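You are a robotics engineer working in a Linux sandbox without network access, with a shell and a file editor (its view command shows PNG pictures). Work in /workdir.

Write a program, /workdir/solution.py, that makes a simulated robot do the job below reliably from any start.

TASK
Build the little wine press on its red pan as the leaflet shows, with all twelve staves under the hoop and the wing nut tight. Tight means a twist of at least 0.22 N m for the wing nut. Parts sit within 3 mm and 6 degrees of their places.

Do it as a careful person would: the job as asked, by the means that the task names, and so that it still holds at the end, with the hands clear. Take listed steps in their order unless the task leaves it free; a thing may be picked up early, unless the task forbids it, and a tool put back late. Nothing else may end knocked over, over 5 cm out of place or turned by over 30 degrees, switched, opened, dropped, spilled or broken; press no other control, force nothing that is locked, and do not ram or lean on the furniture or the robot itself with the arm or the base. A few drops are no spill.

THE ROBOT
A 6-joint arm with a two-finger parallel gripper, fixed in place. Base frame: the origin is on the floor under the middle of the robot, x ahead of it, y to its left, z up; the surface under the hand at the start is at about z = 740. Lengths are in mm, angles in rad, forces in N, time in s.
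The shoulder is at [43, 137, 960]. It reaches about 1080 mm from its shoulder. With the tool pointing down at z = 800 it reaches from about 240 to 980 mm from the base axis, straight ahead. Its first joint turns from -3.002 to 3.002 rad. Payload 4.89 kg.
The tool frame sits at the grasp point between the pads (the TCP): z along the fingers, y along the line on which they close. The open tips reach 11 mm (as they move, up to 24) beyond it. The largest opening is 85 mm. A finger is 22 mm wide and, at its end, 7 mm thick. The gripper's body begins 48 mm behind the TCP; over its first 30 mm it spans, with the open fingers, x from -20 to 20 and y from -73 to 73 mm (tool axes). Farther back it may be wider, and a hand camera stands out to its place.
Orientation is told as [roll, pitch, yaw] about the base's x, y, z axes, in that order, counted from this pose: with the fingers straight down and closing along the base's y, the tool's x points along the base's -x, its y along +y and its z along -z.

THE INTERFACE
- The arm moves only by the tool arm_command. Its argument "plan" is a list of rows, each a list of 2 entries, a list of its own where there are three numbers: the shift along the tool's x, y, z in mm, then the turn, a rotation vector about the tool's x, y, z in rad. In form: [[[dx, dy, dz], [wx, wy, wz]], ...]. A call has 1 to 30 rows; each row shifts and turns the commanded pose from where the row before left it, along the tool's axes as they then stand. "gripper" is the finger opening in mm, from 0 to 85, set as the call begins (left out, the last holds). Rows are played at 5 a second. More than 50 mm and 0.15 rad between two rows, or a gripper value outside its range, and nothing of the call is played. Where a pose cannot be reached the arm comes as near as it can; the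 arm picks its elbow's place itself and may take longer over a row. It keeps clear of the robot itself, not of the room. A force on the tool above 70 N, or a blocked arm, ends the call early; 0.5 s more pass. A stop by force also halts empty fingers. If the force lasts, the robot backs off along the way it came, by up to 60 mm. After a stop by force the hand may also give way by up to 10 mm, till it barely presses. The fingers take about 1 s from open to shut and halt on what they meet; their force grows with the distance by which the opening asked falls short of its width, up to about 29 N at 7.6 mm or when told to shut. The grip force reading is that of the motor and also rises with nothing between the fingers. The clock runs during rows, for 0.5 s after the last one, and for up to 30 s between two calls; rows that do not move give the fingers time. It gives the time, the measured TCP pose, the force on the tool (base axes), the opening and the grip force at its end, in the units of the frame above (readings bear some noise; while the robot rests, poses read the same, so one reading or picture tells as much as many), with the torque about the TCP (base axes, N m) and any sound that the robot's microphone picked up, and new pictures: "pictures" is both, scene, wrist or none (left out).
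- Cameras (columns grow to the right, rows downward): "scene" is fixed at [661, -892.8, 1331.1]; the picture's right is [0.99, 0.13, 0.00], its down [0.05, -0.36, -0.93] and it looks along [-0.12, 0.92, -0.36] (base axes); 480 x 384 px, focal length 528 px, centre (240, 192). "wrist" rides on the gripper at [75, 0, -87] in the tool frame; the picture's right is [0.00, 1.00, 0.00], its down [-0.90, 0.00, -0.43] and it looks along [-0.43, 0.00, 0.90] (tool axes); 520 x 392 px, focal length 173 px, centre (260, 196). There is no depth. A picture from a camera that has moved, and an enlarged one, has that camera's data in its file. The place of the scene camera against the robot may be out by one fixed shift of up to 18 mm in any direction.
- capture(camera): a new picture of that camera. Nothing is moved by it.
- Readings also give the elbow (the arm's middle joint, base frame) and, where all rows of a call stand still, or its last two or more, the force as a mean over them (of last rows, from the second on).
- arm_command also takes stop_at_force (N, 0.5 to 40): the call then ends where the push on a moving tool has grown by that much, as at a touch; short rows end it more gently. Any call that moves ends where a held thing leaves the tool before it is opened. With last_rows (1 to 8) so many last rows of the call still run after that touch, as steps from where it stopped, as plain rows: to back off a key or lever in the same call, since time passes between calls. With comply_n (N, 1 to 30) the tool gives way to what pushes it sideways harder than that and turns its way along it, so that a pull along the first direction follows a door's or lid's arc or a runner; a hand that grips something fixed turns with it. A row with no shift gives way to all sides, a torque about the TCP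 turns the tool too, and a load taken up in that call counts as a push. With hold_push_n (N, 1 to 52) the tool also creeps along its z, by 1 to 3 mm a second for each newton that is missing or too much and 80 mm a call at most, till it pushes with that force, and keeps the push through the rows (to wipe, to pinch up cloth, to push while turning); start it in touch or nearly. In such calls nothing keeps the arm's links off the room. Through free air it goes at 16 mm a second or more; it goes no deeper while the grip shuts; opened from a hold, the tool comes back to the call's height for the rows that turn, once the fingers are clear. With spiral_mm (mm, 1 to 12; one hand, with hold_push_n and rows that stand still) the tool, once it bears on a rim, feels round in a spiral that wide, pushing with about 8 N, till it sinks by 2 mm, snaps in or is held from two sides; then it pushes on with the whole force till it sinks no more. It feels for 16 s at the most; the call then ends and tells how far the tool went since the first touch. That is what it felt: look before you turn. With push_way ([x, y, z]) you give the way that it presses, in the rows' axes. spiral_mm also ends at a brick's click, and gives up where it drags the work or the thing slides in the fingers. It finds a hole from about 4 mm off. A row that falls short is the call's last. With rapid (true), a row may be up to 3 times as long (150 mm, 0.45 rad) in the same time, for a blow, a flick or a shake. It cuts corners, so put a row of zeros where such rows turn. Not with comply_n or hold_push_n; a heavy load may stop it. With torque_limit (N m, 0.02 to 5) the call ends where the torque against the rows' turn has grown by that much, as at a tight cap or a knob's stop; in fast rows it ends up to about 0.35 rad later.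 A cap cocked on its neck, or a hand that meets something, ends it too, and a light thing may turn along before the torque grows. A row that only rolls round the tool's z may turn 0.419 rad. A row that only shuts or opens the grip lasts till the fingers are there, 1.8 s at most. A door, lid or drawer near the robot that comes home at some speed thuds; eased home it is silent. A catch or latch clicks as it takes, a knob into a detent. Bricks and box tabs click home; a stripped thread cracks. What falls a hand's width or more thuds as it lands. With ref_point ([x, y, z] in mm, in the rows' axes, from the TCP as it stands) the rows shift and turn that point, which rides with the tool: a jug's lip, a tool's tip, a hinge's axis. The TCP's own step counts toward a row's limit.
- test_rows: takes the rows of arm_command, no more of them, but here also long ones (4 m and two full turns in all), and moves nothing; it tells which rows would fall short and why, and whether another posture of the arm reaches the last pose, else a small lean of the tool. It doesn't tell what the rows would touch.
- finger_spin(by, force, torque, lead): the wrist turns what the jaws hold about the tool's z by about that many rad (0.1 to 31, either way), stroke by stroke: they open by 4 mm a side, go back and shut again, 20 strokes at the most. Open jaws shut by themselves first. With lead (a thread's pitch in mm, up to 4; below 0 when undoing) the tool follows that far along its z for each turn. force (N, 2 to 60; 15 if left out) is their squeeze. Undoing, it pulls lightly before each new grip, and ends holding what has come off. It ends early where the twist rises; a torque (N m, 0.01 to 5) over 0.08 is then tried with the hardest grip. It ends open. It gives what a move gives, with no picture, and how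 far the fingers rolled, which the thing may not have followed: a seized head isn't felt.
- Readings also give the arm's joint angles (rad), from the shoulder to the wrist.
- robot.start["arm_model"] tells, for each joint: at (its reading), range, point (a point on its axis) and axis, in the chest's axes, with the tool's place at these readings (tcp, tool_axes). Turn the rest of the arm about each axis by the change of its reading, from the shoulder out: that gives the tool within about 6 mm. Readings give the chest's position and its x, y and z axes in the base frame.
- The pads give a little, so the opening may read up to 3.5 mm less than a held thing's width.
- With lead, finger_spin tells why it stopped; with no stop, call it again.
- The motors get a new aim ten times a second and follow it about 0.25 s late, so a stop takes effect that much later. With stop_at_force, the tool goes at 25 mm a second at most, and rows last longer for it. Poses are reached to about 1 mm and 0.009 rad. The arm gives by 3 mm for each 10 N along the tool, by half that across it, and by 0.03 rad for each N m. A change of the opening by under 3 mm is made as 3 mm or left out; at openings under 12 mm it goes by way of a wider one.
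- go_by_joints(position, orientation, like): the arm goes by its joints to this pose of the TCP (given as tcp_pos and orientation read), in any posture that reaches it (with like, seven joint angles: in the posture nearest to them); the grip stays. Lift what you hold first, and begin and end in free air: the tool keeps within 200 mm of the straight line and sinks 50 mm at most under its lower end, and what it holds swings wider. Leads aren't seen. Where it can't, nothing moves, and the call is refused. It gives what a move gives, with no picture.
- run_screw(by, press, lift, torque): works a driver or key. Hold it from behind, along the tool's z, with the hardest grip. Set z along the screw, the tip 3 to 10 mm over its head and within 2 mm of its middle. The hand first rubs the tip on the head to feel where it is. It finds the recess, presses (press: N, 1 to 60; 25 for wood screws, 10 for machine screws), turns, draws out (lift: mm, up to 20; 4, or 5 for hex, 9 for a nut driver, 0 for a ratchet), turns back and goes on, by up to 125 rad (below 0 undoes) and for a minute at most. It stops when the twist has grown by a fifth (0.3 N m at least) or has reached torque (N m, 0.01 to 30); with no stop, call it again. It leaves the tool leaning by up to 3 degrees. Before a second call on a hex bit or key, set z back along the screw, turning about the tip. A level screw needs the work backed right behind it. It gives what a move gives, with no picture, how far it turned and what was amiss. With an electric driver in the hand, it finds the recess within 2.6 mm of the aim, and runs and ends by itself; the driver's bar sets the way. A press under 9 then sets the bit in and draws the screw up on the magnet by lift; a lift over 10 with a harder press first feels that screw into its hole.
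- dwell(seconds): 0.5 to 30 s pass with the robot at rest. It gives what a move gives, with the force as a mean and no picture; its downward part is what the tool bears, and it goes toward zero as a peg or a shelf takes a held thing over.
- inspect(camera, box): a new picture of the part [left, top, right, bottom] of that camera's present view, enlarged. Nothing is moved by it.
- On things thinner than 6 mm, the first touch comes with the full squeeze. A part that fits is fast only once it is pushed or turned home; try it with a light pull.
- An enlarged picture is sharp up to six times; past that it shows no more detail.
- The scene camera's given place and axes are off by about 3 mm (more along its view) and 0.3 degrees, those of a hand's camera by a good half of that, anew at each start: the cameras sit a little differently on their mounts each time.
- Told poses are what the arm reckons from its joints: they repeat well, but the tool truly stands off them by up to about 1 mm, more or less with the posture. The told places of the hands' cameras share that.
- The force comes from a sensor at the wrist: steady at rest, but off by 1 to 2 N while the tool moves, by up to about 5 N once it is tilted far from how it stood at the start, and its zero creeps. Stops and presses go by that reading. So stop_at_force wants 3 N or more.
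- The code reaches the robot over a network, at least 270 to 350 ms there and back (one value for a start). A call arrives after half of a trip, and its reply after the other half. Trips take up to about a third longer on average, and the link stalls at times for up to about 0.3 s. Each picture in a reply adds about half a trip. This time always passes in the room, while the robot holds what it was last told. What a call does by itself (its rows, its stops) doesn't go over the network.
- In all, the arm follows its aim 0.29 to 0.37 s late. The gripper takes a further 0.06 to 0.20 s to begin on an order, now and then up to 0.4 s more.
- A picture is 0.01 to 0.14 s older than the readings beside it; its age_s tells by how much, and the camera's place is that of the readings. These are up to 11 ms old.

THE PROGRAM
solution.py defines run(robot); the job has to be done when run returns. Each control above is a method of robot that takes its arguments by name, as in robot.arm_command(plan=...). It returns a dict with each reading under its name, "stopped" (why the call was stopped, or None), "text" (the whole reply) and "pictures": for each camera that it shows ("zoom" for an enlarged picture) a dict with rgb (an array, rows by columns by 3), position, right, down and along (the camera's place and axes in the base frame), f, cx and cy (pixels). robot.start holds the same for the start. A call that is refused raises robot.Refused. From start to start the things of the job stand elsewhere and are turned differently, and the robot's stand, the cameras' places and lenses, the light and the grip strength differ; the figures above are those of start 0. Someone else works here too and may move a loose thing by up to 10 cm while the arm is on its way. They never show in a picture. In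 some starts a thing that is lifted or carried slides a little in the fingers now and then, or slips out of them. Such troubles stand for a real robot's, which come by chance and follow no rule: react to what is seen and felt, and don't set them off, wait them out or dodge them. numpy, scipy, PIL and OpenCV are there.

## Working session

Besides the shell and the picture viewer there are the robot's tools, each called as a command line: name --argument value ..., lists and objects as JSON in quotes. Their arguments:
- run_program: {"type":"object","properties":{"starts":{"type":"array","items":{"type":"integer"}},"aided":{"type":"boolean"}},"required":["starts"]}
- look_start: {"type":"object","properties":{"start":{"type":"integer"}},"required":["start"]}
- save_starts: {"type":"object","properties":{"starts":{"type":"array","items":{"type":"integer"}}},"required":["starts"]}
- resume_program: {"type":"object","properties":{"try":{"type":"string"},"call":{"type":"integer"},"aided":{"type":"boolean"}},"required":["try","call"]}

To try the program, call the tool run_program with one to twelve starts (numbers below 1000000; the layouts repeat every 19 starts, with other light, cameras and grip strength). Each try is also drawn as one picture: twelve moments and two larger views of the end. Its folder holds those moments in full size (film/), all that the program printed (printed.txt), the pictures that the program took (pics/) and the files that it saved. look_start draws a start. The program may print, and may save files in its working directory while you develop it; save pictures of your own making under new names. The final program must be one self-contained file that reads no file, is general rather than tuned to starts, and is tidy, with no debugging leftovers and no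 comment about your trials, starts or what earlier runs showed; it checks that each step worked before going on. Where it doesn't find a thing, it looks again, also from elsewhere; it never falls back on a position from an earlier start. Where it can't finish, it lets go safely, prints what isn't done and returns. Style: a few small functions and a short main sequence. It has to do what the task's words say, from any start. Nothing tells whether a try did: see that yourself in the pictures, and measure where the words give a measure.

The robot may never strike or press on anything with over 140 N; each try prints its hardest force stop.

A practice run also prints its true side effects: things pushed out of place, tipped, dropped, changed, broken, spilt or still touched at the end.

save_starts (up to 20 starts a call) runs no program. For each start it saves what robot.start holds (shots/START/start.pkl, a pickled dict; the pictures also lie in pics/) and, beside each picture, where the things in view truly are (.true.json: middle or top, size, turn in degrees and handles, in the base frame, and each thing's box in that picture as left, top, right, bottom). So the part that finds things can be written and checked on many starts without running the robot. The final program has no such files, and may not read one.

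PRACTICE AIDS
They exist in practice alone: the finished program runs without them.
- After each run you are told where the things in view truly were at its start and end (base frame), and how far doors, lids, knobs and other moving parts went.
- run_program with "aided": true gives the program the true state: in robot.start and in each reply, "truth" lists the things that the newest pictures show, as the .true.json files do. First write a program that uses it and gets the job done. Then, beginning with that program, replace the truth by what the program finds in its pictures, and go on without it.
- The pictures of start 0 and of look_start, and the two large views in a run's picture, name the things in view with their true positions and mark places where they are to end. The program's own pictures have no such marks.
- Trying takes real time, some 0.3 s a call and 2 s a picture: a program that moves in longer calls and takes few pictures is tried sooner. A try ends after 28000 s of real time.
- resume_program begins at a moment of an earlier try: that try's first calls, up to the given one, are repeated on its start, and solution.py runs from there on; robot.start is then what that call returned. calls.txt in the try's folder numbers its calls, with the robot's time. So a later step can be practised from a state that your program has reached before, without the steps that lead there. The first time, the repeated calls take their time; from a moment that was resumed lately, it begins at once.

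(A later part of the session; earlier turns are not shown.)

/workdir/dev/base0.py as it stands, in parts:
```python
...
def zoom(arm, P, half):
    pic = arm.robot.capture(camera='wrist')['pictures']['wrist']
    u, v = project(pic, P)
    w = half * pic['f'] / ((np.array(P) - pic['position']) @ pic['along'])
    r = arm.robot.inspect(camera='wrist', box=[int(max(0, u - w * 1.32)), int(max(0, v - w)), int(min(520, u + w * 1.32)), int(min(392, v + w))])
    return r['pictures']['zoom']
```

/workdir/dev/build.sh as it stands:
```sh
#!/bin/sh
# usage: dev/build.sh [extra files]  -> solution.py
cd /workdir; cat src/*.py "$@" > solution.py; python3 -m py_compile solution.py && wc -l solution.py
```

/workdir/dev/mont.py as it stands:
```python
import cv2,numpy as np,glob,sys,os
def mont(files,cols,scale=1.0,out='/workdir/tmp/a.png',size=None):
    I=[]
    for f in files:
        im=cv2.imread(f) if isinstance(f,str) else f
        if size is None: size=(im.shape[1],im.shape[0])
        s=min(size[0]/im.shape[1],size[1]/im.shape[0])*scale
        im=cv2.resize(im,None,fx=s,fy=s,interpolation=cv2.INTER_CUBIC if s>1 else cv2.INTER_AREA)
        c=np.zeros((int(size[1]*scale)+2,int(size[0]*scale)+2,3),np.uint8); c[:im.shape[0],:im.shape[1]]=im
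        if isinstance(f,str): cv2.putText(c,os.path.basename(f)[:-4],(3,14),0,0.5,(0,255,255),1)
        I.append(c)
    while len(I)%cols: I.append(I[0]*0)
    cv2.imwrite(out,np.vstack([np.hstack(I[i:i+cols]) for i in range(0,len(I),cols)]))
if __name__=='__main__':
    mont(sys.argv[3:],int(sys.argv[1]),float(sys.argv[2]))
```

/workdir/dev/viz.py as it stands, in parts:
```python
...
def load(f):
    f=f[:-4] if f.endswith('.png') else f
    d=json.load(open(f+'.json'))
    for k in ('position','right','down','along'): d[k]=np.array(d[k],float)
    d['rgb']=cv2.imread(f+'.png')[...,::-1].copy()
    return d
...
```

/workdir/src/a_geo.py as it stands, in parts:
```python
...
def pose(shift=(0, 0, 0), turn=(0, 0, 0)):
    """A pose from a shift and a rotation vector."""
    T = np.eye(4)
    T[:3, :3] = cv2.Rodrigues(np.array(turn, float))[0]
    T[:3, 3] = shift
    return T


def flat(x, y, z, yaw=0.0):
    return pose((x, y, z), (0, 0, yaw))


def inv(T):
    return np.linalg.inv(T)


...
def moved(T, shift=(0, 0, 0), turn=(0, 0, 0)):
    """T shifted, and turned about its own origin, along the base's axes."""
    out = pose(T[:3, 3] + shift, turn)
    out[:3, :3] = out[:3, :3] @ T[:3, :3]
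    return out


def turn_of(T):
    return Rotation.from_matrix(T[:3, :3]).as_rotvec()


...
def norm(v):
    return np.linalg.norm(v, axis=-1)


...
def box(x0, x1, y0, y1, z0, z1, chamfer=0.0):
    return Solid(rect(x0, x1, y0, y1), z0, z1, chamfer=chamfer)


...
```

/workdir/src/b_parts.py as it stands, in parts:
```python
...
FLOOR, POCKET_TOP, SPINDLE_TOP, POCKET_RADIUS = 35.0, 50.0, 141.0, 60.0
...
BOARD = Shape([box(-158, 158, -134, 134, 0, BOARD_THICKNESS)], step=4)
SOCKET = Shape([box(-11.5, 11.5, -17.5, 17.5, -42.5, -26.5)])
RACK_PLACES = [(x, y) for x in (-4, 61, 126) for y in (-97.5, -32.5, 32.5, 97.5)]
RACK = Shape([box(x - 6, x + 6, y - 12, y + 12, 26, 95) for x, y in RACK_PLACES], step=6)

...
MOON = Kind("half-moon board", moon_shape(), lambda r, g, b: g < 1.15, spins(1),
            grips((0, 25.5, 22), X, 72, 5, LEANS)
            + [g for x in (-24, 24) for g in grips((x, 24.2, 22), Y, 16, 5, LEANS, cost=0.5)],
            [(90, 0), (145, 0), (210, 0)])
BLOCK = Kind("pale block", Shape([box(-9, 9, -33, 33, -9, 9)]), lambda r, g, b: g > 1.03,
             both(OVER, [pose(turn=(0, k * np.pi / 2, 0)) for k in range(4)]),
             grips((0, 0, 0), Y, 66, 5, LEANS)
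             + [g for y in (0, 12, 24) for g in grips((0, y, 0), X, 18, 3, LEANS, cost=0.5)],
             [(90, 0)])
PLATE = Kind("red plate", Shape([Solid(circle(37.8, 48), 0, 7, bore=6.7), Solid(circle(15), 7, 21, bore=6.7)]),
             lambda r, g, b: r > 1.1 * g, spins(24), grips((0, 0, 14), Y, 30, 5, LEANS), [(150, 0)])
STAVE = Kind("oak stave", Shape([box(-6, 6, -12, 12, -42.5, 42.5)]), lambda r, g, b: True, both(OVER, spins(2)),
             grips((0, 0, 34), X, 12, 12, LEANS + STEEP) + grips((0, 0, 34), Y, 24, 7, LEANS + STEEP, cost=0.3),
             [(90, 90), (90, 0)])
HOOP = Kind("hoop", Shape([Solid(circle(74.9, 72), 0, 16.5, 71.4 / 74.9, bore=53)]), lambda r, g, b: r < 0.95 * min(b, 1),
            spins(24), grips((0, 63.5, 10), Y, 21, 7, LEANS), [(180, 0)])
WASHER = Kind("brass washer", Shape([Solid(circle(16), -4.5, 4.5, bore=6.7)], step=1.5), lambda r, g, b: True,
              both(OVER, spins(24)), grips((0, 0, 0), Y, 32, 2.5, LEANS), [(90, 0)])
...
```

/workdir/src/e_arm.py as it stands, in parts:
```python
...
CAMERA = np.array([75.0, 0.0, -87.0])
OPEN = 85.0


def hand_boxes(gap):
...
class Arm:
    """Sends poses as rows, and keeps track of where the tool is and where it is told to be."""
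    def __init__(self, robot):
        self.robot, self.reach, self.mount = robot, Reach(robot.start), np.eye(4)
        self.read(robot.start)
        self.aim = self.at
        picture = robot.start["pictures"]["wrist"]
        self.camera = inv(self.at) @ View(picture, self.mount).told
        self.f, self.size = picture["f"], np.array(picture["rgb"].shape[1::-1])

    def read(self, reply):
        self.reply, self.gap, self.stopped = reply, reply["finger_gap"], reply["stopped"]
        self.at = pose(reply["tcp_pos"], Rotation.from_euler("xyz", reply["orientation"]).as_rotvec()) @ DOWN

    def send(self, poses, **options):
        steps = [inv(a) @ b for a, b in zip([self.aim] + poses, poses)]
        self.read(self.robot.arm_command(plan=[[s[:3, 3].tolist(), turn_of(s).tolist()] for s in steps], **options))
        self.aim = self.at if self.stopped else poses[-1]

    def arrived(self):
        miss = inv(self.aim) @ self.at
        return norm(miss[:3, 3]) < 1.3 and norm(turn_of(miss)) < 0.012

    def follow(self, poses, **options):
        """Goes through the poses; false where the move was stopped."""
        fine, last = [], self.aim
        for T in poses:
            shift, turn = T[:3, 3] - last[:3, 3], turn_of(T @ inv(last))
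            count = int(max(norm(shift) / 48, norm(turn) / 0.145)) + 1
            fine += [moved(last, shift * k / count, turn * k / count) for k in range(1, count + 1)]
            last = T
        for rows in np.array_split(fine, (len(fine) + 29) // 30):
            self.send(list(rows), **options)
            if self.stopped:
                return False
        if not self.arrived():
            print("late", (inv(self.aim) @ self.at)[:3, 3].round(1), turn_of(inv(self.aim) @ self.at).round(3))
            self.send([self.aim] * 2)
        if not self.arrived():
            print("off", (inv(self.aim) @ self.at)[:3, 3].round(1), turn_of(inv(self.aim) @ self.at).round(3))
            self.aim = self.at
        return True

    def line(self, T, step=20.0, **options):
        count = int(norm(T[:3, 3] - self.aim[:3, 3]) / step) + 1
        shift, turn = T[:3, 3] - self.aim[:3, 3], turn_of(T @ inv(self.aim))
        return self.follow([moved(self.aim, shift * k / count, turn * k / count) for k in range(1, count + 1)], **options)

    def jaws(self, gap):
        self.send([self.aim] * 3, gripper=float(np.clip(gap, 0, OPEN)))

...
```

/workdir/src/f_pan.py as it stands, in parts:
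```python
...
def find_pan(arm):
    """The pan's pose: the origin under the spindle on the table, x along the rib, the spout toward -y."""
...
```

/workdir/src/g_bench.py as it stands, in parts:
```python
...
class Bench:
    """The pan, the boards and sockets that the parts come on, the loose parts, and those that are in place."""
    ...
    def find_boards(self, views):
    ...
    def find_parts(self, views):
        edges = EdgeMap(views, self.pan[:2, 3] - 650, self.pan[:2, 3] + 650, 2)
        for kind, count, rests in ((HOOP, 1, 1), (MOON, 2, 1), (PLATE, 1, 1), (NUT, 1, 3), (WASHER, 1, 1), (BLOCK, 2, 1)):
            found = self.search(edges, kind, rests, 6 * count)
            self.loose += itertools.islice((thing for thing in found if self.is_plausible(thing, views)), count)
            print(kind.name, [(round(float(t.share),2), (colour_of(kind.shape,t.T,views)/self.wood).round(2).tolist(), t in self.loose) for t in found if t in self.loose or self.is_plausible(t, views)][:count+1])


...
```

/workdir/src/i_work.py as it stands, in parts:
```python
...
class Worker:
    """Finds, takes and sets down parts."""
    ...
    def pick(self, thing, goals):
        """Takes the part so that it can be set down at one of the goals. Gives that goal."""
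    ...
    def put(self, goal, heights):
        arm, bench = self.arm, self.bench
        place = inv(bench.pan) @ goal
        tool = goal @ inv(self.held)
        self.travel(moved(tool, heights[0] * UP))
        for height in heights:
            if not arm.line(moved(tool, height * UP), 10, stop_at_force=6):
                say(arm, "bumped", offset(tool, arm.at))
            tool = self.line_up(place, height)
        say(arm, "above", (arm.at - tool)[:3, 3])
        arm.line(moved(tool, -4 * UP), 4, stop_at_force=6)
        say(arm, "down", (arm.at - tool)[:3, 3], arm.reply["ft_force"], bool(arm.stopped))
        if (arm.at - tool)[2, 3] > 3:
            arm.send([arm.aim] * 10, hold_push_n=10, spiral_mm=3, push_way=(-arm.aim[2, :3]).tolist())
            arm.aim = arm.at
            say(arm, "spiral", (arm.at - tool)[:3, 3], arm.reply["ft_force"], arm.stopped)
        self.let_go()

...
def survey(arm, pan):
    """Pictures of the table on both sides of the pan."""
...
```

```bash
cd /workdir; python3 - <<'E'
p='src/e_arm.py'; s=open(p).read()
a=s.index("    def send("); b=s.index("    def line(")
s=s[:a]+'''    def send(self, poses, **options):
        steps = [inv(a) @ b for a, b in zip([self.aim] + poses, poses)]
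        self.read(self.robot.arm_command(plan=[[s[:3, 3].tolist(), turn_of(s).tolist()] for s in steps], **options))
        self.track(poses[-1])

    def track(self, aim):
        """Rows are steps from a commanded pose that is never told, so a Kalman filter follows it by the readings."""
        back, miss = inv(aim) @ self.aim, inv(aim) @ self.at
        miss = np.r_[miss[:3, 3], turn_of(miss)]
        if self.stopped or norm(miss[:3]) > 4 or norm(miss[3:]) > 0.03:
            self.aim, self.doubt = self.at, SCATTER
            return
        carry = np.kron(np.eye(2), back[:3, :3])
        carry[:3, 3:] = np.cross(back[:3, 3], back[:3, :3].T).T
        doubt = carry @ self.doubt @ carry.T + 0.03 * SCATTER
        gain = doubt @ inv(doubt + SCATTER)
        self.aim, self.doubt = aim @ pose(*np.split(gain @ miss, 2)), doubt - gain @ doubt
        if norm(miss[:3]) > 2: print("miss", miss.round(3))

    def follow(self, poses, **options):
        """Goes through the poses; false where the move was stopped."""
        fine, last = [], self.aim
        for T in poses:
            shift, turn = T[:3, 3] - last[:3, 3], turn_of(T @ inv(last))
            count = int(max(norm(shift) / 44, norm(turn) / 0.135)) + 1
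            fine += [moved(last, shift * k / count, turn * k / count) for k in range(1, count + 1)]
            last = T
        last = self.aim
        for rows in np.array_split(fine, (len(fine) + 28) // 29):
            self.send([last] * (last is not self.aim) + list(rows), **options)
            last = rows[-1]
            if self.stopped:
                return False
        return True

'''+s[b:]
s=s.replace("        self.aim = self.at\n        picture","        self.aim, self.doubt = self.at, SCATTER\n        picture")
s=s.replace("OPEN = 85.0\n","OPEN = 85.0\nSCATTER = np.diag(np.repeat([0.4, 0.003], 3) ** 2)\n")
open(p,'w').write(s)
p='src/b_parts.py'; s=open(p).read()
s=s.replace("box(-9, 9, -33, 33, -9, 9)","box(-9, 9, -33, 33, -9, 9, 1)").replace("box(-6, 6, -12, 12, -42.5, 42.5)","box(-6, 6, -12, 12, -42.5, 42.5, 1.5)")
s=s.replace("26, 95) for","26, 95, 1.5) for").replace("box(-11.5, 11.5, -17.5, 17.5, -42.5, -26.5)","box(-11, 11, -17, 17, -42.5, -26.5)")
open(p,'w').write(s)
E
cat > dev/x_a.py <<'E'

def run(robot):
    import pickle
    arm = Arm(robot)
    pan = find_pan(arm)
    pickle.dump((pan, arm.mount), open('pan.pkl','wb'))
    views = survey(arm, pan)
    bench = Bench(pan, views); bench.find_boards(views); bench.find_parts(views)
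    w = Worker(arm, bench)
    steps = [(MOON, flat(0,0,FLOOR,y), (112, 21)) for y in (0, np.pi)]
    steps += [(BLOCK, flat(x,0,FLOOR+36.8), (12,)) for x in (-26.5, 26.5)]
    steps += [(PLATE, flat(0,0,FLOOR+45.8), (66,))]
    steps += [(STAVE, flat(0,0,0,k*np.pi/6) @ pose((60,0,FLOOR+42.5)), (92, 20)) for k in range(12)]
    steps += [(HOOP, flat(0,0,106.5), (22,)), (WASHER, flat(0,0,106.3), (46,))]
    for kind, place, heights in steps:
        pickle.dump((pan, arm.mount, bench.boards, bench.sockets, bench.wood, [(t.kind.name,t.T) for t in bench.loose], [(t.kind.name,t.T) for t in bench.built]), open('state%d.pkl'%len(bench.built),'wb'))
        thing = next(t for t in bench.loose if t.kind is kind)
        goal = w.pick(thing, [pan @ place])
        w.put(goal, heights)
        bench.loose.remove(thing); bench.built.append(thing)
    pickle.dump((pan, arm.mount, bench.boards, bench.sockets, bench.wood, [(t.kind.name,t.T) for t in bench.loose], [(t.kind.name,t.T) for t in bench.built]), open('state%d.pkl'%len(bench.built),'wb'))
E
sed -i 's/moved(tool, -4 \* UP), 4/moved(tool, -6 * UP), 4/' src/i_work.py
dev/build.sh dev/x_a.py
```

```text
1049 solution.py
```

run_program --starts '[57]'

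```text
start 57: the program crashed; ended at 931 s after 409 calls; force stops 0; side effects: none; picture: runs/014_start57/film.png
truly, at the start (base frame, mm): press pan middle [513.0, 454.0, 810.0], turned 129.0 degrees; oak stave middle [276.0, 797.0, 792.0], turned -49.0 degrees; oak stave middle [319.0, 748.0, 792.0], turned -49.0 degrees; oak stave middle [362.0, 699.0, 792.0], turned -49.0 degrees; oak stave middle [404.0, 650.0, 792.0], turned -49.0 degrees; oak stave middle [227.0, 754.0, 792.0], turned -49.0 degrees; oak stave middle [270.0, 705.0, 792.0], turned -49.0 degrees; oak stave middle [313.0, 656.0, 792.0], turned -49.0 degrees; oak stave middle [356.0, 607.0, 792.0], turned -49.0 degrees; oak stave middle [178.0, 711.0, 792.0], turned -49.0 degrees; oak stave middle [221.0, 662.0, 792.0], turned -49.0 degrees; oak stave middle [264.0, 613.0, 792.0], turned -49.0 degrees; oak stave middle [307.0, 564.0, 792.0], turned -49.0 degrees; half-moon board middle [545.0, 165.0, 766.0], turned -41.0 degrees; pale block middle [202.0, 599.0, 759.0], turned -171.0 degrees; half-moon board middle [679.0, 32.0, 766.0], turned 125.0 degrees
truly, at the end (base frame, mm): press pan middle [513.0, 454.0, 810.0], turned 129.0 degrees; oak stave middle [355.0, 800.0, 752.0], turned -30.0 degrees; oak stave middle [523.0, 501.0, 817.0], turned 159.0 degrees; oak stave middle [515.0, 523.0, 800.0], turned 65.0 degrees; oak stave middle [554.0, 430.0, 820.0], turned -55.0 degrees; oak stave middle [510.0, 386.0, 817.0], turned -170.0 degrees; oak stave middle [480.0, 389.0, 817.0], turned 159.0 degrees; oak stave middle [455.0, 407.0, 817.0], turned 129.0 degrees; oak stave middle [442.0, 435.0, 817.0], turned -81.0 degrees; oak stave middle [445.0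, 466.0, 817.0], turned -111.0 degrees; oak stave middle [463.0, 491.0, 817.0], turned -141.0 degrees; half-moon board middle [480.0, 427.0, 791.0], turned 129.0 degrees; pale block middle [484.0, 465.0, 812.0], turned -51.0 degrees; pressure plate middle [502.0, 445.0, 831.0], turned -74.0 degrees; brass washer middle [749.0, 163.0, 754.0], turned -41.0 degrees; iron hoop middle [666.0, 289.0, 758.0], turned -41.0 degrees
, -1.7]
 800 plan 0.61 width 12 tilt 7.72 roll -1.32 1.52
 804 last 0.78 0.82 [-0.1, -0.1, -0.2, -0.1, -0.0, 0.9]
 811 grip 12.1 30.6 [0.0, 0.0, 0.1] [-0.2, 0.6, -0.1, 0.1, 0.2, -0.0]
 813 held 0.75 gap 12.1 [-0.4, 0.1, 0.0, -0.1, -0.2, 0.2] [-0.5, 0.0, -1.0]
 823 held 0.77 gap 12.1 [-0.5, -0.2, 2.4, 0.8, -2.9, -0.2] [-0.6, 0.3, -0.3]
 823 pan 0.72 [0.1, 0.1, 0.4, 0.0, -0.0, -0.1]
 829 bumped [-2.4, 0.3, -25.8, -0.3, 0.0, 0.2]
 829 held 0.77 gap 12.1 [-0.6, -0.1, -0.1, -0.5, 3.0, -0.2] [-0.2, 0.2, 1.2]
 829 pan 0.77 [0.1, -0.1, 0.4, 0.0, 0.0, 0.0]
 831 above [-1.09  1.87 25.59]
 832 down [-0.79  1.27 25.59] [-0.1, 0.1, 0.6] True
miss [ 1.779  2.744  0.979  0.014 -0.005  0.006]
 850 spiral [ 0.31  4.27 24.39] [-3.1, -0.6, 7.1] None
 855 lies 0.39 [3.1, -63.3, 102.4, 1.7, 1.2, -87.2]
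 870 seen oak stave 0.79 [-0.2, 0.1, -0.7, -0.4, 0.3, -1.7]
 870 plan 1.36 width 12 tilt 15.64 roll -1.27 1.07
 874 last 0.82 0.86 [0.1, 0.1, -0.0, 0.1, -0.2, 0.6]
 880 grip 12.1 30.6 [0.0, 0.2, -0.2] [-0.2, 0.1, -0.4, -0.1, 0.1, 0.2]
 882 held 0.81 gap 12.1 [-0.4, 0.1, 1.9, 0.2, 0.8, -0.1] [-0.4, 0.3, -0.7]
 891 held 0.77 gap 12.1 [-1.3, -0.1, -0.2, 0.3, -0.5, -0.1] [-0.2, 0.0, 0.1]
 891 pan 0.67 [0.0, 0.1, 0.2, 0.0, 0.0, -0.1]
 897 held 0.78 gap 12.1 [-0.2, -0.1, 1.1, -0.2, 2.4, -0.0] [-0.1, -0.1, 0.2]
 897 pan 0.6 [0.0, 0.1, 0.3, 0.0, 0.0, -0.1]
 899 above [-0.15  0.12 20.72]
 902 down [-0.65  0.22 -3.28] [-0.1, 0.0, 0.8] True
 906 lies 0.82 [28.8, -52.8, 74.6, -0.6, -0.6, 119.8]
miss [-0.456  1.065  1.774  0.     0.003 -0.003]
 916 seen oak stave 0.77 [-0.1, 0.0, -0.9, -0.1, 0.1, -1.9]
 916 plan 0.28 width 12 tilt 0.17 roll -1.12 0.5
 920 last 0.78 0.76 [-0.1, -0.1, 0.0, -0.1, 0.0, 0.8]
 926 grip 12.1 31.0 [-0.4, 0.4, 0.4] [0.3, -0.1, -0.4, -0.2, -0.2, 0.1]
 928 held 0.72 gap 12.1 [-0.9, 0.0, 0.4, -0.1, 0.3, -0.1] [-0.1, 0.1, -0.7]
Traceback (most recent call last):
  File "solution.py", line 1047, in run
    w.put(goal, heights)
    ~~~~~^^^^^^^^^^^^^^^
  File "solution.py", line 996, in put
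    self.travel(moved(tool, heights[0] * UP))
    ~~~~~~~~~~~^^^^^^^^^^^^^^^^^^^^^^^^^^^^^^
  File "solution.py", line 933, in travel
    raise Mishap(arm.stopped)
<run_path>.Mishap: stopped in row 9: the held thing left the tool; the commanded pose is now the measured one
```

```bash
cd /workdir; grep -n "" runs/014_start57/printed.txt | sed -n '78,215p' | cut -d: -f2- | grep -v " pan \| above\| last\| miss"
```

```text
 371 spiral [-0.11 -2.84 -3.66] [1.0, 1.1, -0.4] stopped in row 10: it sank and bears again, or is held from two sides; the commanded pose is now the measured one
 375 lies 0.83 [60.2, -1.2, 74.6, 0.5, -0.2, 0.5]
 385 seen oak stave 0.76 [0.1, 0.3, -0.3, -0.1, 0.0, -2.0]
 385 plan 0.29 width 12 tilt 0.1 roll -1.21 -0.55
 395 grip 12.1 31.1 [0.4, 0.3, -0.3] [0.2, -0.6, -0.0, 0.3, -0.1, -0.0]
 397 held 0.77 gap 12.1 [-0.8, 0.1, 1.4, -0.4, 0.5, -0.1] [-0.5, -0.2, -0.7]
 402 held 0.69 gap 12.1 [-1.2, 0.1, 0.2, 0.3, 0.4, -0.2] [0.0, 0.0, -0.3]
 408 held 0.78 gap 12.1 [-0.9, 0.0, 1.0, -0.4, 2.5, -0.1] [0.3, -0.1, 0.0]
 413 down [-0.07 -0.57 -3.52] [0.5, -0.4, 0.2] True
 417 lies 0.84 [52.1, 29.2, 74.6, 0.5, 0.0, 29.7]
 426 seen oak stave 0.77 [0.1, 0.2, -0.7, -0.3, 0.2, -1.9]
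 426 plan 0.3 width 12 tilt 0.32 roll -1.12 -1.11
 436 grip 12.1 30.5 [-0.3, -0.2, 0.3] [-0.0, 0.1, 0.0, 0.3, -0.1, 0.1]
 438 held 0.75 gap 12.1 [-1.1, 0.1, 1.2, 0.1, 0.2, -0.0] [0.0, 0.3, -0.7]
 444 held 0.79 gap 12.1 [-1.0, 0.1, 1.3, 0.2, 0.6, 0.1] [-0.1, 0.0, 0.0]
 450 held 0.75 gap 12.1 [-0.5, 0.1, 2.1, -0.3, 1.7, -0.0] [-0.4, 0.0, -0.5]
 455 down [-0.38 -0.34 -5.2 ] [0.1, -0.3, 3.1] False
 459 lies 0.81 [30.4, 51.7, 72.7, 0.2, -0.0, 60.1]
 468 seen oak stave 0.76 [-0.0, 0.1, -1.2, -0.2, 0.1, -2.1]
 468 plan 0.32 width 12 tilt 0.25 roll -1.04 1.45
 478 grip 12.1 31.2 [-0.5, 0.1, -0.1] [-0.1, 0.3, -0.1, -0.1, -0.1, -0.3]
 480 held 0.73 gap 12.1 [-1.6, 0.1, 1.7, 0.1, 0.4, 0.0] [0.1, -0.3, -0.7]
 494 held 0.71 gap 12.1 [-0.3, -0.1, -0.5, 0.3, 1.8, -0.1] [0.1, -0.1, -0.7]
 500 held 0.77 gap 12.1 [-0.4, -0.2, 1.2, 0.0, -1.8, -0.2] [-0.1, -0.5, -0.5]
 504 down [ 0.81 -1.03 10.23] [0.6, -0.5, 0.9] True
 509 spiral [ 2.01 -1.93 -3.97] [-0.2, -0.2, -0.6] stopped in row 10: it sank and bears again, or is held from two sides; the commanded pose is now the measured one
 513 lies 0.83 [-0.9, 59.8, 74.0, 0.7, -0.4, -90.0]
 528 seen oak stave 0.78 [0.0, 0.2, -1.3, -0.2, 0.1, -1.3]
 528 plan 0.3 width 12 tilt 0.21 roll -1.35 0.87
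 539 grip 12.1 30.6 [0.0, -0.1, -0.2] [-0.5, -0.1, -0.1, 0.2, 0.4, 0.2]
 540 held 0.73 gap 12.1 [-1.1, 0.1, 0.8, -0.3, -0.2, -0.0] [0.1, -0.3, -1.2]
 553 held 0.8 gap 12.1 [-1.1, -0.1, 0.7, 0.3, 1.8, -0.2] [-0.3, 0.1, -0.3]
 559 held 0.77 gap 12.1 [-0.1, -0.2, 1.4, 0.4, -1.5, -0.3] [0.3, 0.0, -0.4]
 563 down [ 1.24 -0.06  9.98] [0.4, -0.5, 0.3] True
 568 spiral [ 1.94 -0.66 -4.72] [0.4, -0.5, 0.9] stopped in row 10: it sank and bears again, or is held from two sides; the commanded pose is now the measured one
 572 lies 0.78 [-31.5, 50.2, 73.3, -0.3, 0.3, -60.2]
 586 seen oak stave 0.79 [-0.0, 0.0, -0.6, -0.1, 0.2, -1.6]
 586 plan 0.79 width 12 tilt 0.19 roll -1.25 0.32
 596 grip 12.1 30.9 [0.3, -0.4, -0.6] [-0.2, -0.1, -0.0, 0.1, -0.2, -0.1]
 598 held 0.76 gap 12.1 [-1.2, 0.1, 0.3, -0.4, 0.2, 0.1] [0.1, 0.0, -0.9]
 608 held 0.76 gap 12.1 [-1.1, -0.1, 1.1, 0.5, 1.7, -0.3] [0.1, -0.3, -0.3]
 614 held 0.81 gap 12.1 [-0.7, 0.0, 1.6, 0.3, -1.8, -0.1] [-0.2, -0.2, -0.6]
 618 down [ 1.46  0.3  10.1 ] [1.2, -0.1, 0.2] True
 624 spiral [ 0.46 -0.   -4.4 ] [0.0, -0.3, 1.0] stopped in row 10: it sank and bears again, or is held from two sides; the commanded pose is now the measured one
 628 lies 0.83 [-53.1, 28.5, 73.9, 0.3, 0.3, -30.1]
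 640 seen oak stave 0.77 [-0.1, -0.0, -0.9, -0.3, 0.2, -1.6]
 640 plan 0.28 width 12 tilt 0.4 roll -1.16 -0.21
 650 grip 12.1 30.8 [-0.2, -0.1, -0.7] [-0.0, -0.6, 0.3, -0.0, -0.1, 0.1]
 652 held 0.69 gap 12.1 [-1.0, 0.1, 0.6, -0.0, -2.4, 0.2] [-0.3, -0.1, -0.8]
 659 held 0.76 gap 12.1 [-0.7, -0.1, 1.3, 0.3, 2.7, -0.2] [-0.4, -0.1, -0.7]
 665 held 0.78 gap 12.1 [-0.8, 0.0, 0.7, 0.0, -0.9, 0.0] [-0.1, -0.3, -0.5]
 669 down [-0.26  0.09 11.49] [0.1, 0.1, 0.1] True
miss [-1.607  1.793  1.289  0.005  0.008 -0.011]
 686 spiral [-0.16  2.49 10.19] [-0.7, -3.0, 7.9] None
miss [ 0.463  0.697  3.407 -0.008 -0.008  0.009]
 691 lies 0.55 [-58.9, -0.7, 88.4, 0.4, 0.5, 3.3]
miss [ 0.186 -3.226  0.215  0.005  0.     0.006]
 700 seen oak stave 0.77 [0.1, 0.1, -1.1, -0.3, 0.2, -2.3]
 700 plan 0.79 width 12 tilt 0.33 roll -1.07 -0.71
 710 grip 12.1 30.7 [0.1, -0.2, -0.3] [-0.6, -0.3, 0.1, 0.3, -0.3, 0.2]
 712 held 0.79 gap 12.1 [-1.6, 0.1, 0.5, -0.2, 0.4, -0.1] [-0.1, 0.0, -1.0]
 719 held 0.75 gap 12.1 [-1.3, 0.0, 1.8, -0.1, 0.6, -0.2] [0.1, -0.1, -0.8]
 724 bumped [-1.0, -0.2, -36.5, 0.0, -0.0, 0.0]
 724 held 0.8 gap 12.1 [-0.8, -0.1, 0.5, 0.4, 0.5, -0.2] [0.3, 0.0, 0.8]
 729 down [ 0.63 -0.17 -5.86] [0.0, 1.3, 21.7] False
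 734 lies 0.56 [-51.3, -29.4, 72.2, -0.8, 2.0, 30.4]
 742 seen oak stave 0.76 [-0.1, -0.0, -1.2, -0.3, 0.3, -1.7]
 742 plan 0.32 width 12 tilt 0.47 roll -1.36 -1.19
 753 grip 12.1 30.9 [-0.5, -0.1, -0.4] [0.1, -0.4, -0.4, -0.2, -0.0, -0.2]
 754 held 0.74 gap 12.1 [-1.3, 0.1, 1.0, -0.2, 0.0, -0.2] [-0.1, -0.3, -1.4]
 760 held 0.69 gap 12.1 [0.0, 0.0, 3.4, 0.1, 0.1, -0.3] [-0.3, -0.1, -0.6]
 766 bumped [-0.9, -0.4, -26.0, 0.3, -0.1, 0.1]
 766 held 0.7 gap 12.1 [-1.2, 0.2, 1.1, -0.2, 0.6, 0.0] [-0.4, 0.0, 0.4]
 769 down [ 0.69 -0.1  24.8 ] [-0.1, 0.4, 0.9] True
miss [ 1.89  -1.625  0.773  0.002  0.     0.018]
 787 spiral [ 2.59 -1.7  24.  ] [-0.1, 2.5, 5.6] None
miss [ 1.170e+00 -1.000e-02  3.317e+00 -1.000e-03  1.000e-03 -7.000e-03]
 792 lies 0.26 [-32.1, -51.4, 101.7, -0.3, -0.2, 57.5]
 800 seen oak stave 0.77 [-0.1, 0.3, -0.8, -0.3, 0.1, -1.7]
 800 plan 0.61 width 12 tilt 7.72 roll -1.32 1.52
 811 grip 12.1 30.6 [0.0, 0.0, 0.1] [-0.2, 0.6, -0.1, 0.1, 0.2, -0.0]
 813 held 0.75 gap 12.1 [-0.4, 0.1, 0.0, -0.1, -0.2, 0.2] [-0.5, 0.0, -1.0]
 823 held 0.77 gap 12.1 [-0.5, -0.2, 2.4, 0.8, -2.9, -0.2] [-0.6, 0.3, -0.3]
 829 bumped [-2.4, 0.3, -25.8, -0.3, 0.0, 0.2]
 829 held 0.77 gap 12.1 [-0.6, -0.1, -0.1, -0.5, 3.0, -0.2] [-0.2, 0.2, 1.2]
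 832 down [-0.79  1.27 25.59] [-0.1, 0.1, 0.6] True
miss [ 1.779  2.744  0.979  0.014 -0.005  0.006]
 850 spiral [ 0.31  4.27 24.39] [-3.1, -0.6, 7.1] None
 855 lies 0.39 [3.1, -63.3, 102.4, 1.7, 1.2, -87.2]
 870 seen oak stave 0.79 [-0.2, 0.1, -0.7, -0.4, 0.3, -1.7]
 870 plan 1.36 width 12 tilt 15.64 roll -1.27 1.07
 880 grip 12.1 30.6 [0.0, 0.2, -0.2] [-0.2, 0.1, -0.4, -0.1, 0.1, 0.2]
 882 held 0.81 gap 12.1 [-0.4, 0.1, 1.9, 0.2, 0.8, -0.1] [-0.4, 0.3, -0.7]
 891 held 0.77 gap 12.1 [-1.3, -0.1, -0.2, 0.3, -0.5, -0.1] [-0.2, 0.0, 0.1]
 897 held 0.78 gap 12.1 [-0.2, -0.1, 1.1, -0.2, 2.4, -0.0] [-0.1, -0.1, 0.2]
 902 down [-0.65  0.22 -3.28] [-0.1, 0.0, 0.8] True
 906 lies 0.82 [28.8, -52.8, 74.6, -0.6, -0.6, 119.8]
miss [-0.456  1.065  1.774  0.     0.003 -0.003]
```

View /workdir/runs/014_start57/film.png

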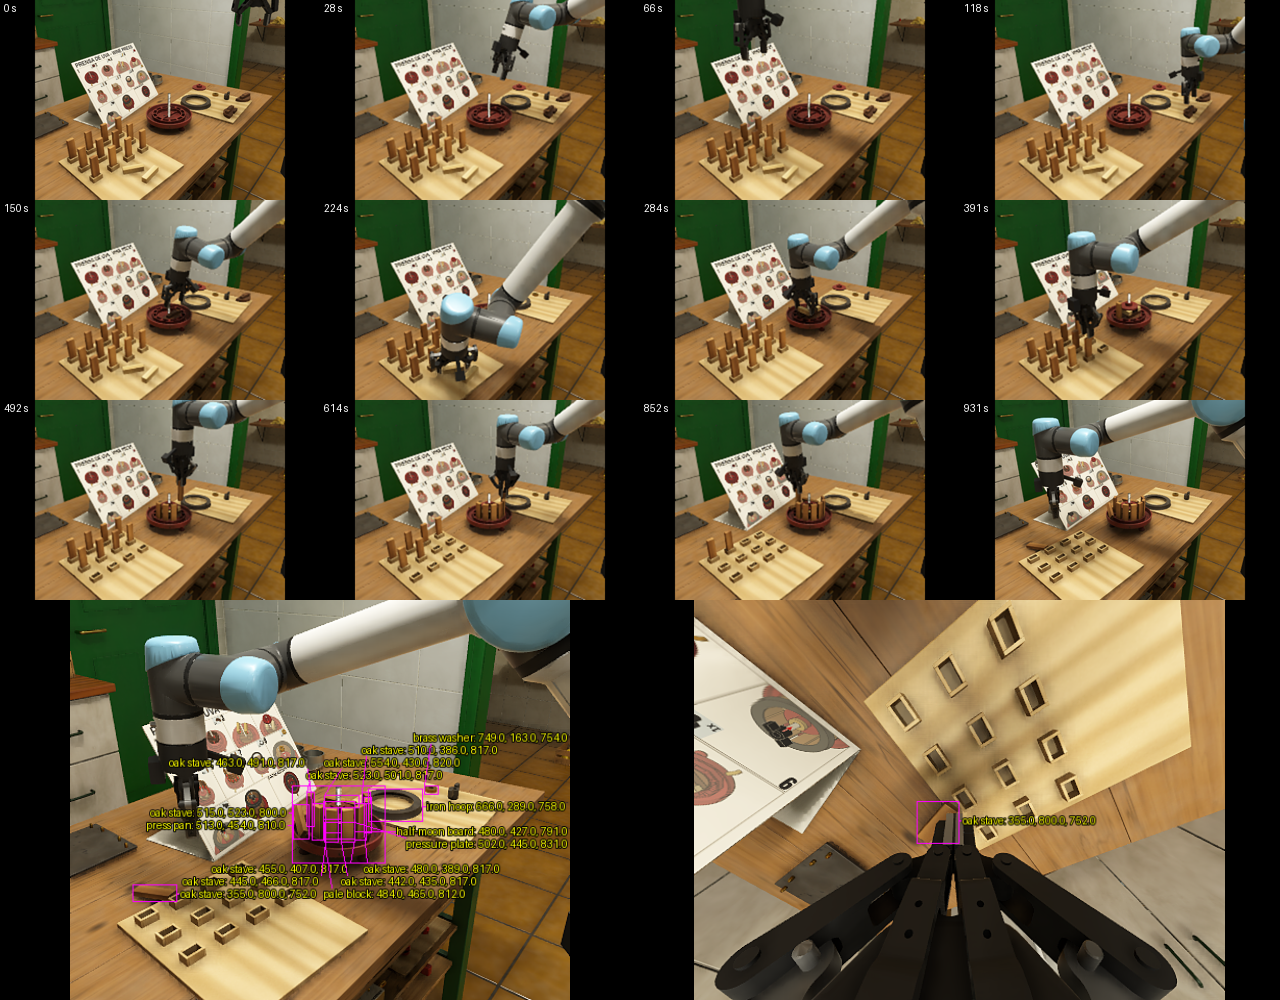

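```bash
cd /workdir; d=runs/014_start57; grep -n "inspect" $d/calls.txt | awk '{print $1,$2,$3,$4}' | sed -n '85,135p' | tr '\n' ';'; echo; tail -5 $d/calls.txt | cut -c1-300; ls $d
```

```text
259:259 583.4 s inspect;261:261 586.6 s inspect;263:263 590.4 s inspect;268:268 598.4 s inspect;272:272 608.7 s inspect;275:275 614.6 s inspect;281:281 628.0 s inspect;284:284 637.4 s inspect;286:286 640.5 s inspect;288:288 644.2 s inspect;293:293 652.7 s inspect;296:296 659.4 s inspect;299:299 665.4 s inspect;305:305 691.3 s inspect;307:307 697.1 s inspect;309:309 700.5 s inspect;311:311 704.2 s inspect;316:316 712.5 s inspect;319:319 719.1 s inspect;322:322 724.6 s inspect;327:327 734.8 s inspect;329:329 739.5 s inspect;331:331 742.7 s inspect;333:333 746.4 s inspect;338:338 754.8 s inspect;341:341 760.2 s inspect;344:344 766.3 s inspect;350:350 791.9 s inspect;352:352 797.7 s inspect;354:354 800.8 s inspect;356:356 804.6 s inspect;361:361 813.1 s inspect;365:365 823.5 s inspect;368:368 829.4 s inspect;374:374 855.0 s inspect;377:377 866.9 s inspect;379:379 870.0 s inspect;381:381 874.2 s inspect;386:386 882.5 s inspect;389:389 891.2 s inspect;392:392 897.1 s inspect;397:397 906.2 s inspect;399:399 913.1 s inspect;401:401 916.2 s inspect;403:403 920.0 s inspect;408:408 928.1 s inspect;
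405 923.8 s arm_command
406 926.0 s arm_command
407 927.7 s arm_command
408 928.1 s inspect
409 931.1 s arm_command
calls.txt
film
film.png
pan.pkl
pics
printed.txt
solution.py
state0.pkl
state1.pkl
state10.pkl
state11.pkl
state12.pkl
state13.pkl
state14.pkl
state15.pkl
state16.pkl
state2.pkl
state3.pkl
state4.pkl
state5.pkl
state6.pkl
state7.pkl
state8.pkl
state9.pkl
```

```bash
cd /workdir; d=runs/014_start57/pics; python3 dev/mont.py 4 0.45 $d/{268,272,275,281,293,296,299,305,319,322,327,344}_zoom.png; python3 -c "
import cv2;print(cv2.imread('tmp/a.png').shape)"
```

```text
(354, 1410, 3)[ WARN:0@0.018] global loadsave.cpp:275 findDecoder imread_('runs/014_start57/pics/268_zoom.png'): can't open/read file: check file path/integrity
Traceback (most recent call last):
  File "/workdir/dev/mont.py", line 15, in <module>
    mont(sys.argv[3:],int(sys.argv[1]),float(sys.argv[2]))
    ~~~~^^^^^^^^^^^^^^^^^^^^^^^^^^^^^^^^^^^^^^^^^^^^^^^^^^
  File "/workdir/dev/mont.py", line 6, in mont
    if size is None: size=(im.shape[1],im.shape[0])
                           ^^^^^^^^
AttributeError: 'NoneType' object has no attribute 'shape'
```

View /workdir/tmp/a.png

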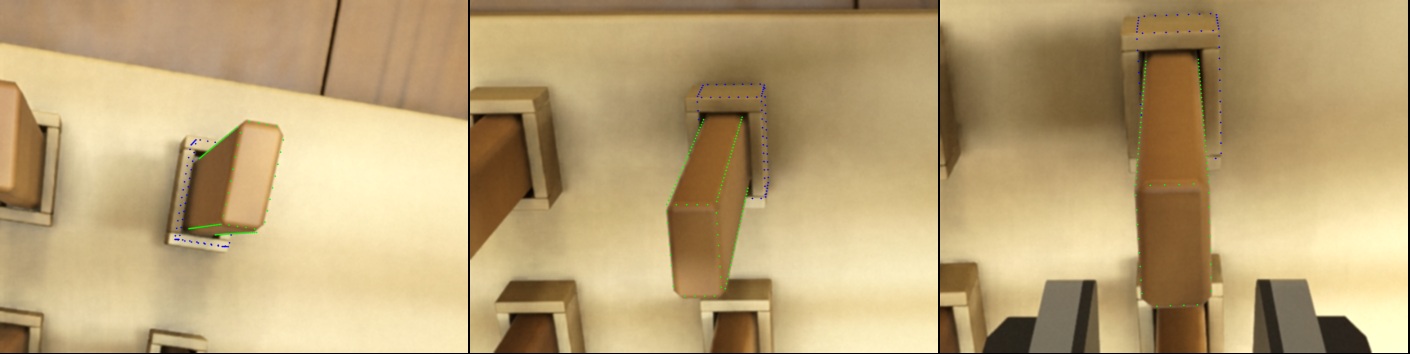

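```bash
cd /workdir; cat >> dev/lib.py <<'E'
def pics_by_time(d):
    "robot time -> file, for the enlarged pictures of a run"
    ts=[float(l.split()[1]) for l in open(d+'/calls.txt') if 'inspect' in l]
    fs=sorted(glob.glob(d+'/pics/*zoom.png'),key=lambda f:int(f.split('/')[-1].split('_')[0]))
    return dict(zip(ts[len(ts)-len(fs):],fs)) if len(fs)<=len(ts) else None
def pic_at(d,t):
    m=pics_by_time(d); return m[min(m,key=lambda k:abs(k-t))]
E
cat > dev/show.py <<'E'
exec(open('/workdir/dev/lib.py').read())
d=glob.glob('/workdir/runs/'+sys.argv[1]+'*')[0]
mont([pic_at(d,float(t)) for t in sys.argv[4:]],int(sys.argv[2]),float(sys.argv[3]))
E
ls runs/014_start57/pics/*zoom.png | wc -l; grep -c inspect runs/014_start57/calls.txt; python3 dev/show.py 014 4 0.75 598 608 614 628 652 659 665 691 719 724 734 766
```

```text
130
130
```

View /workdir/tmp/a.png

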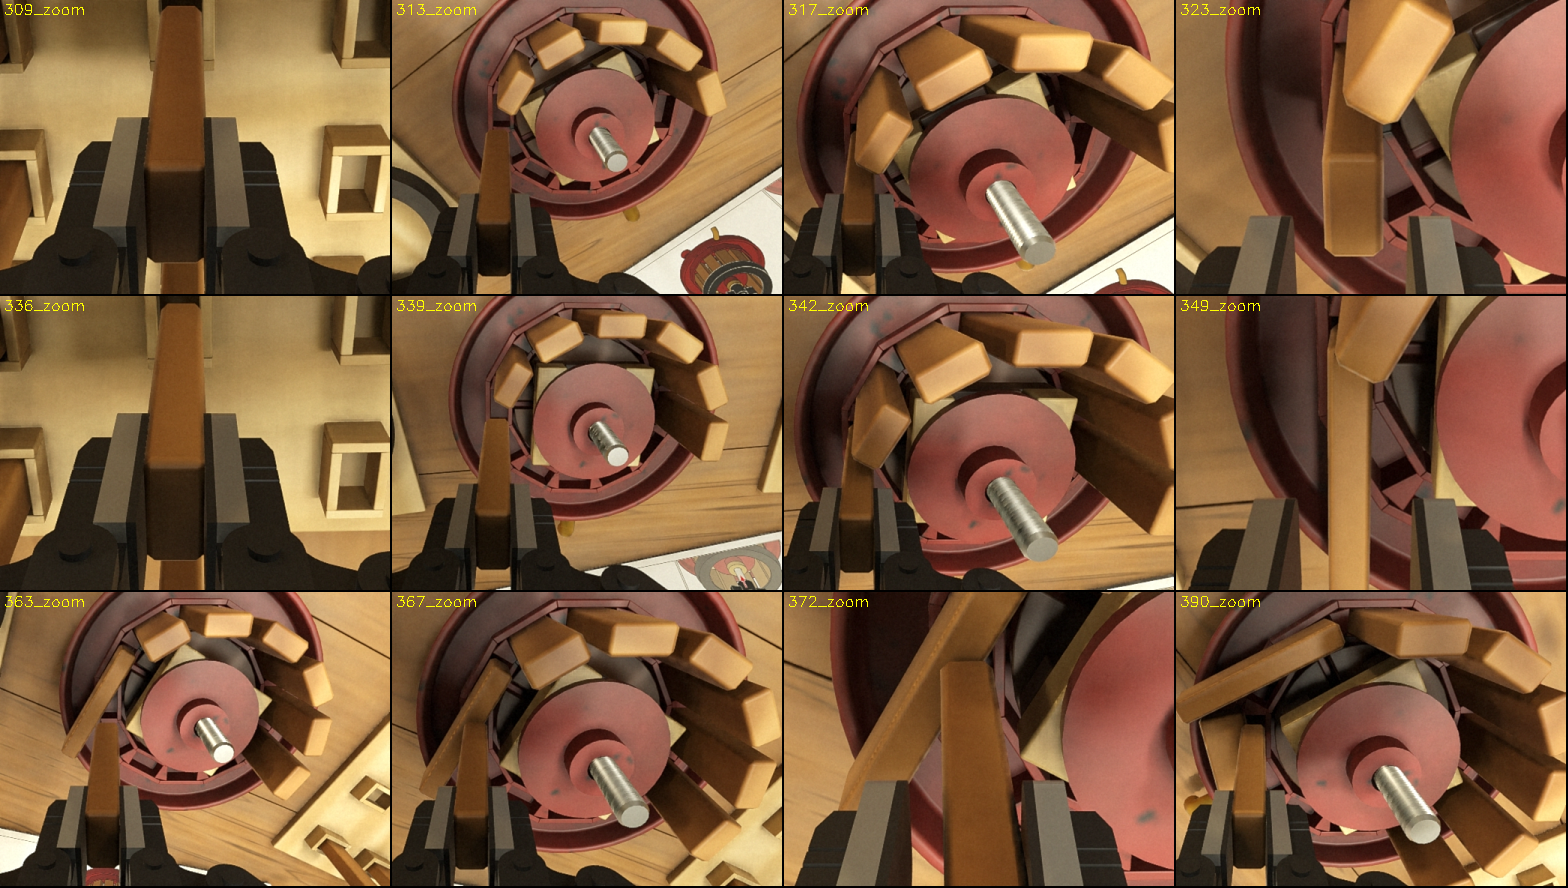

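```bash
cd /workdir; cat > dev/inhand.py <<'E'
exec(open('/workdir/dev/lib.py').read())
d=glob.glob('/workdir/runs/'+sys.argv[1]+'*')[0]
ts=[float(l.split()[0]) for l in open(d+'/printed.txt') if ' held ' in l and sys.argv[2] in l]
ims=[]
for t in ts:
    p=viz.load(pic_at(d,t)); F=900.
    u,v=np.meshgrid(np.arange(-60,60),np.arange(-120,480))
    im=cv2.remap(np.uint8(p['rgb'][...,::-1]),np.float32(u/F*p['f']+p['cx']-.5),np.float32(v/F*p['f']+p['cy']-.5),cv2.INTER_LINEAR)
    im=np.uint8(255*(im/255.)**0.7)[::1,25:95].copy(); cv2.putText(im,str(int(t)),(3,594),0,0.5,(0,255,255),1)
    for y in range(0,600,50): cv2.line(im,(0,y),(5,y),(0,255,0))
    ims.append(im)
n=(len(ims)+1)//2
while len(ims)<2*n: ims.append(ims[0]*0)
cv2.imwrite('/workdir/tmp/a.png',np.vstack([np.hstack(ims[:n]),np.hstack(ims[n:])]))
E
python3 dev/inhand.py 014 "gap 12"
```

```text
(no output)
```

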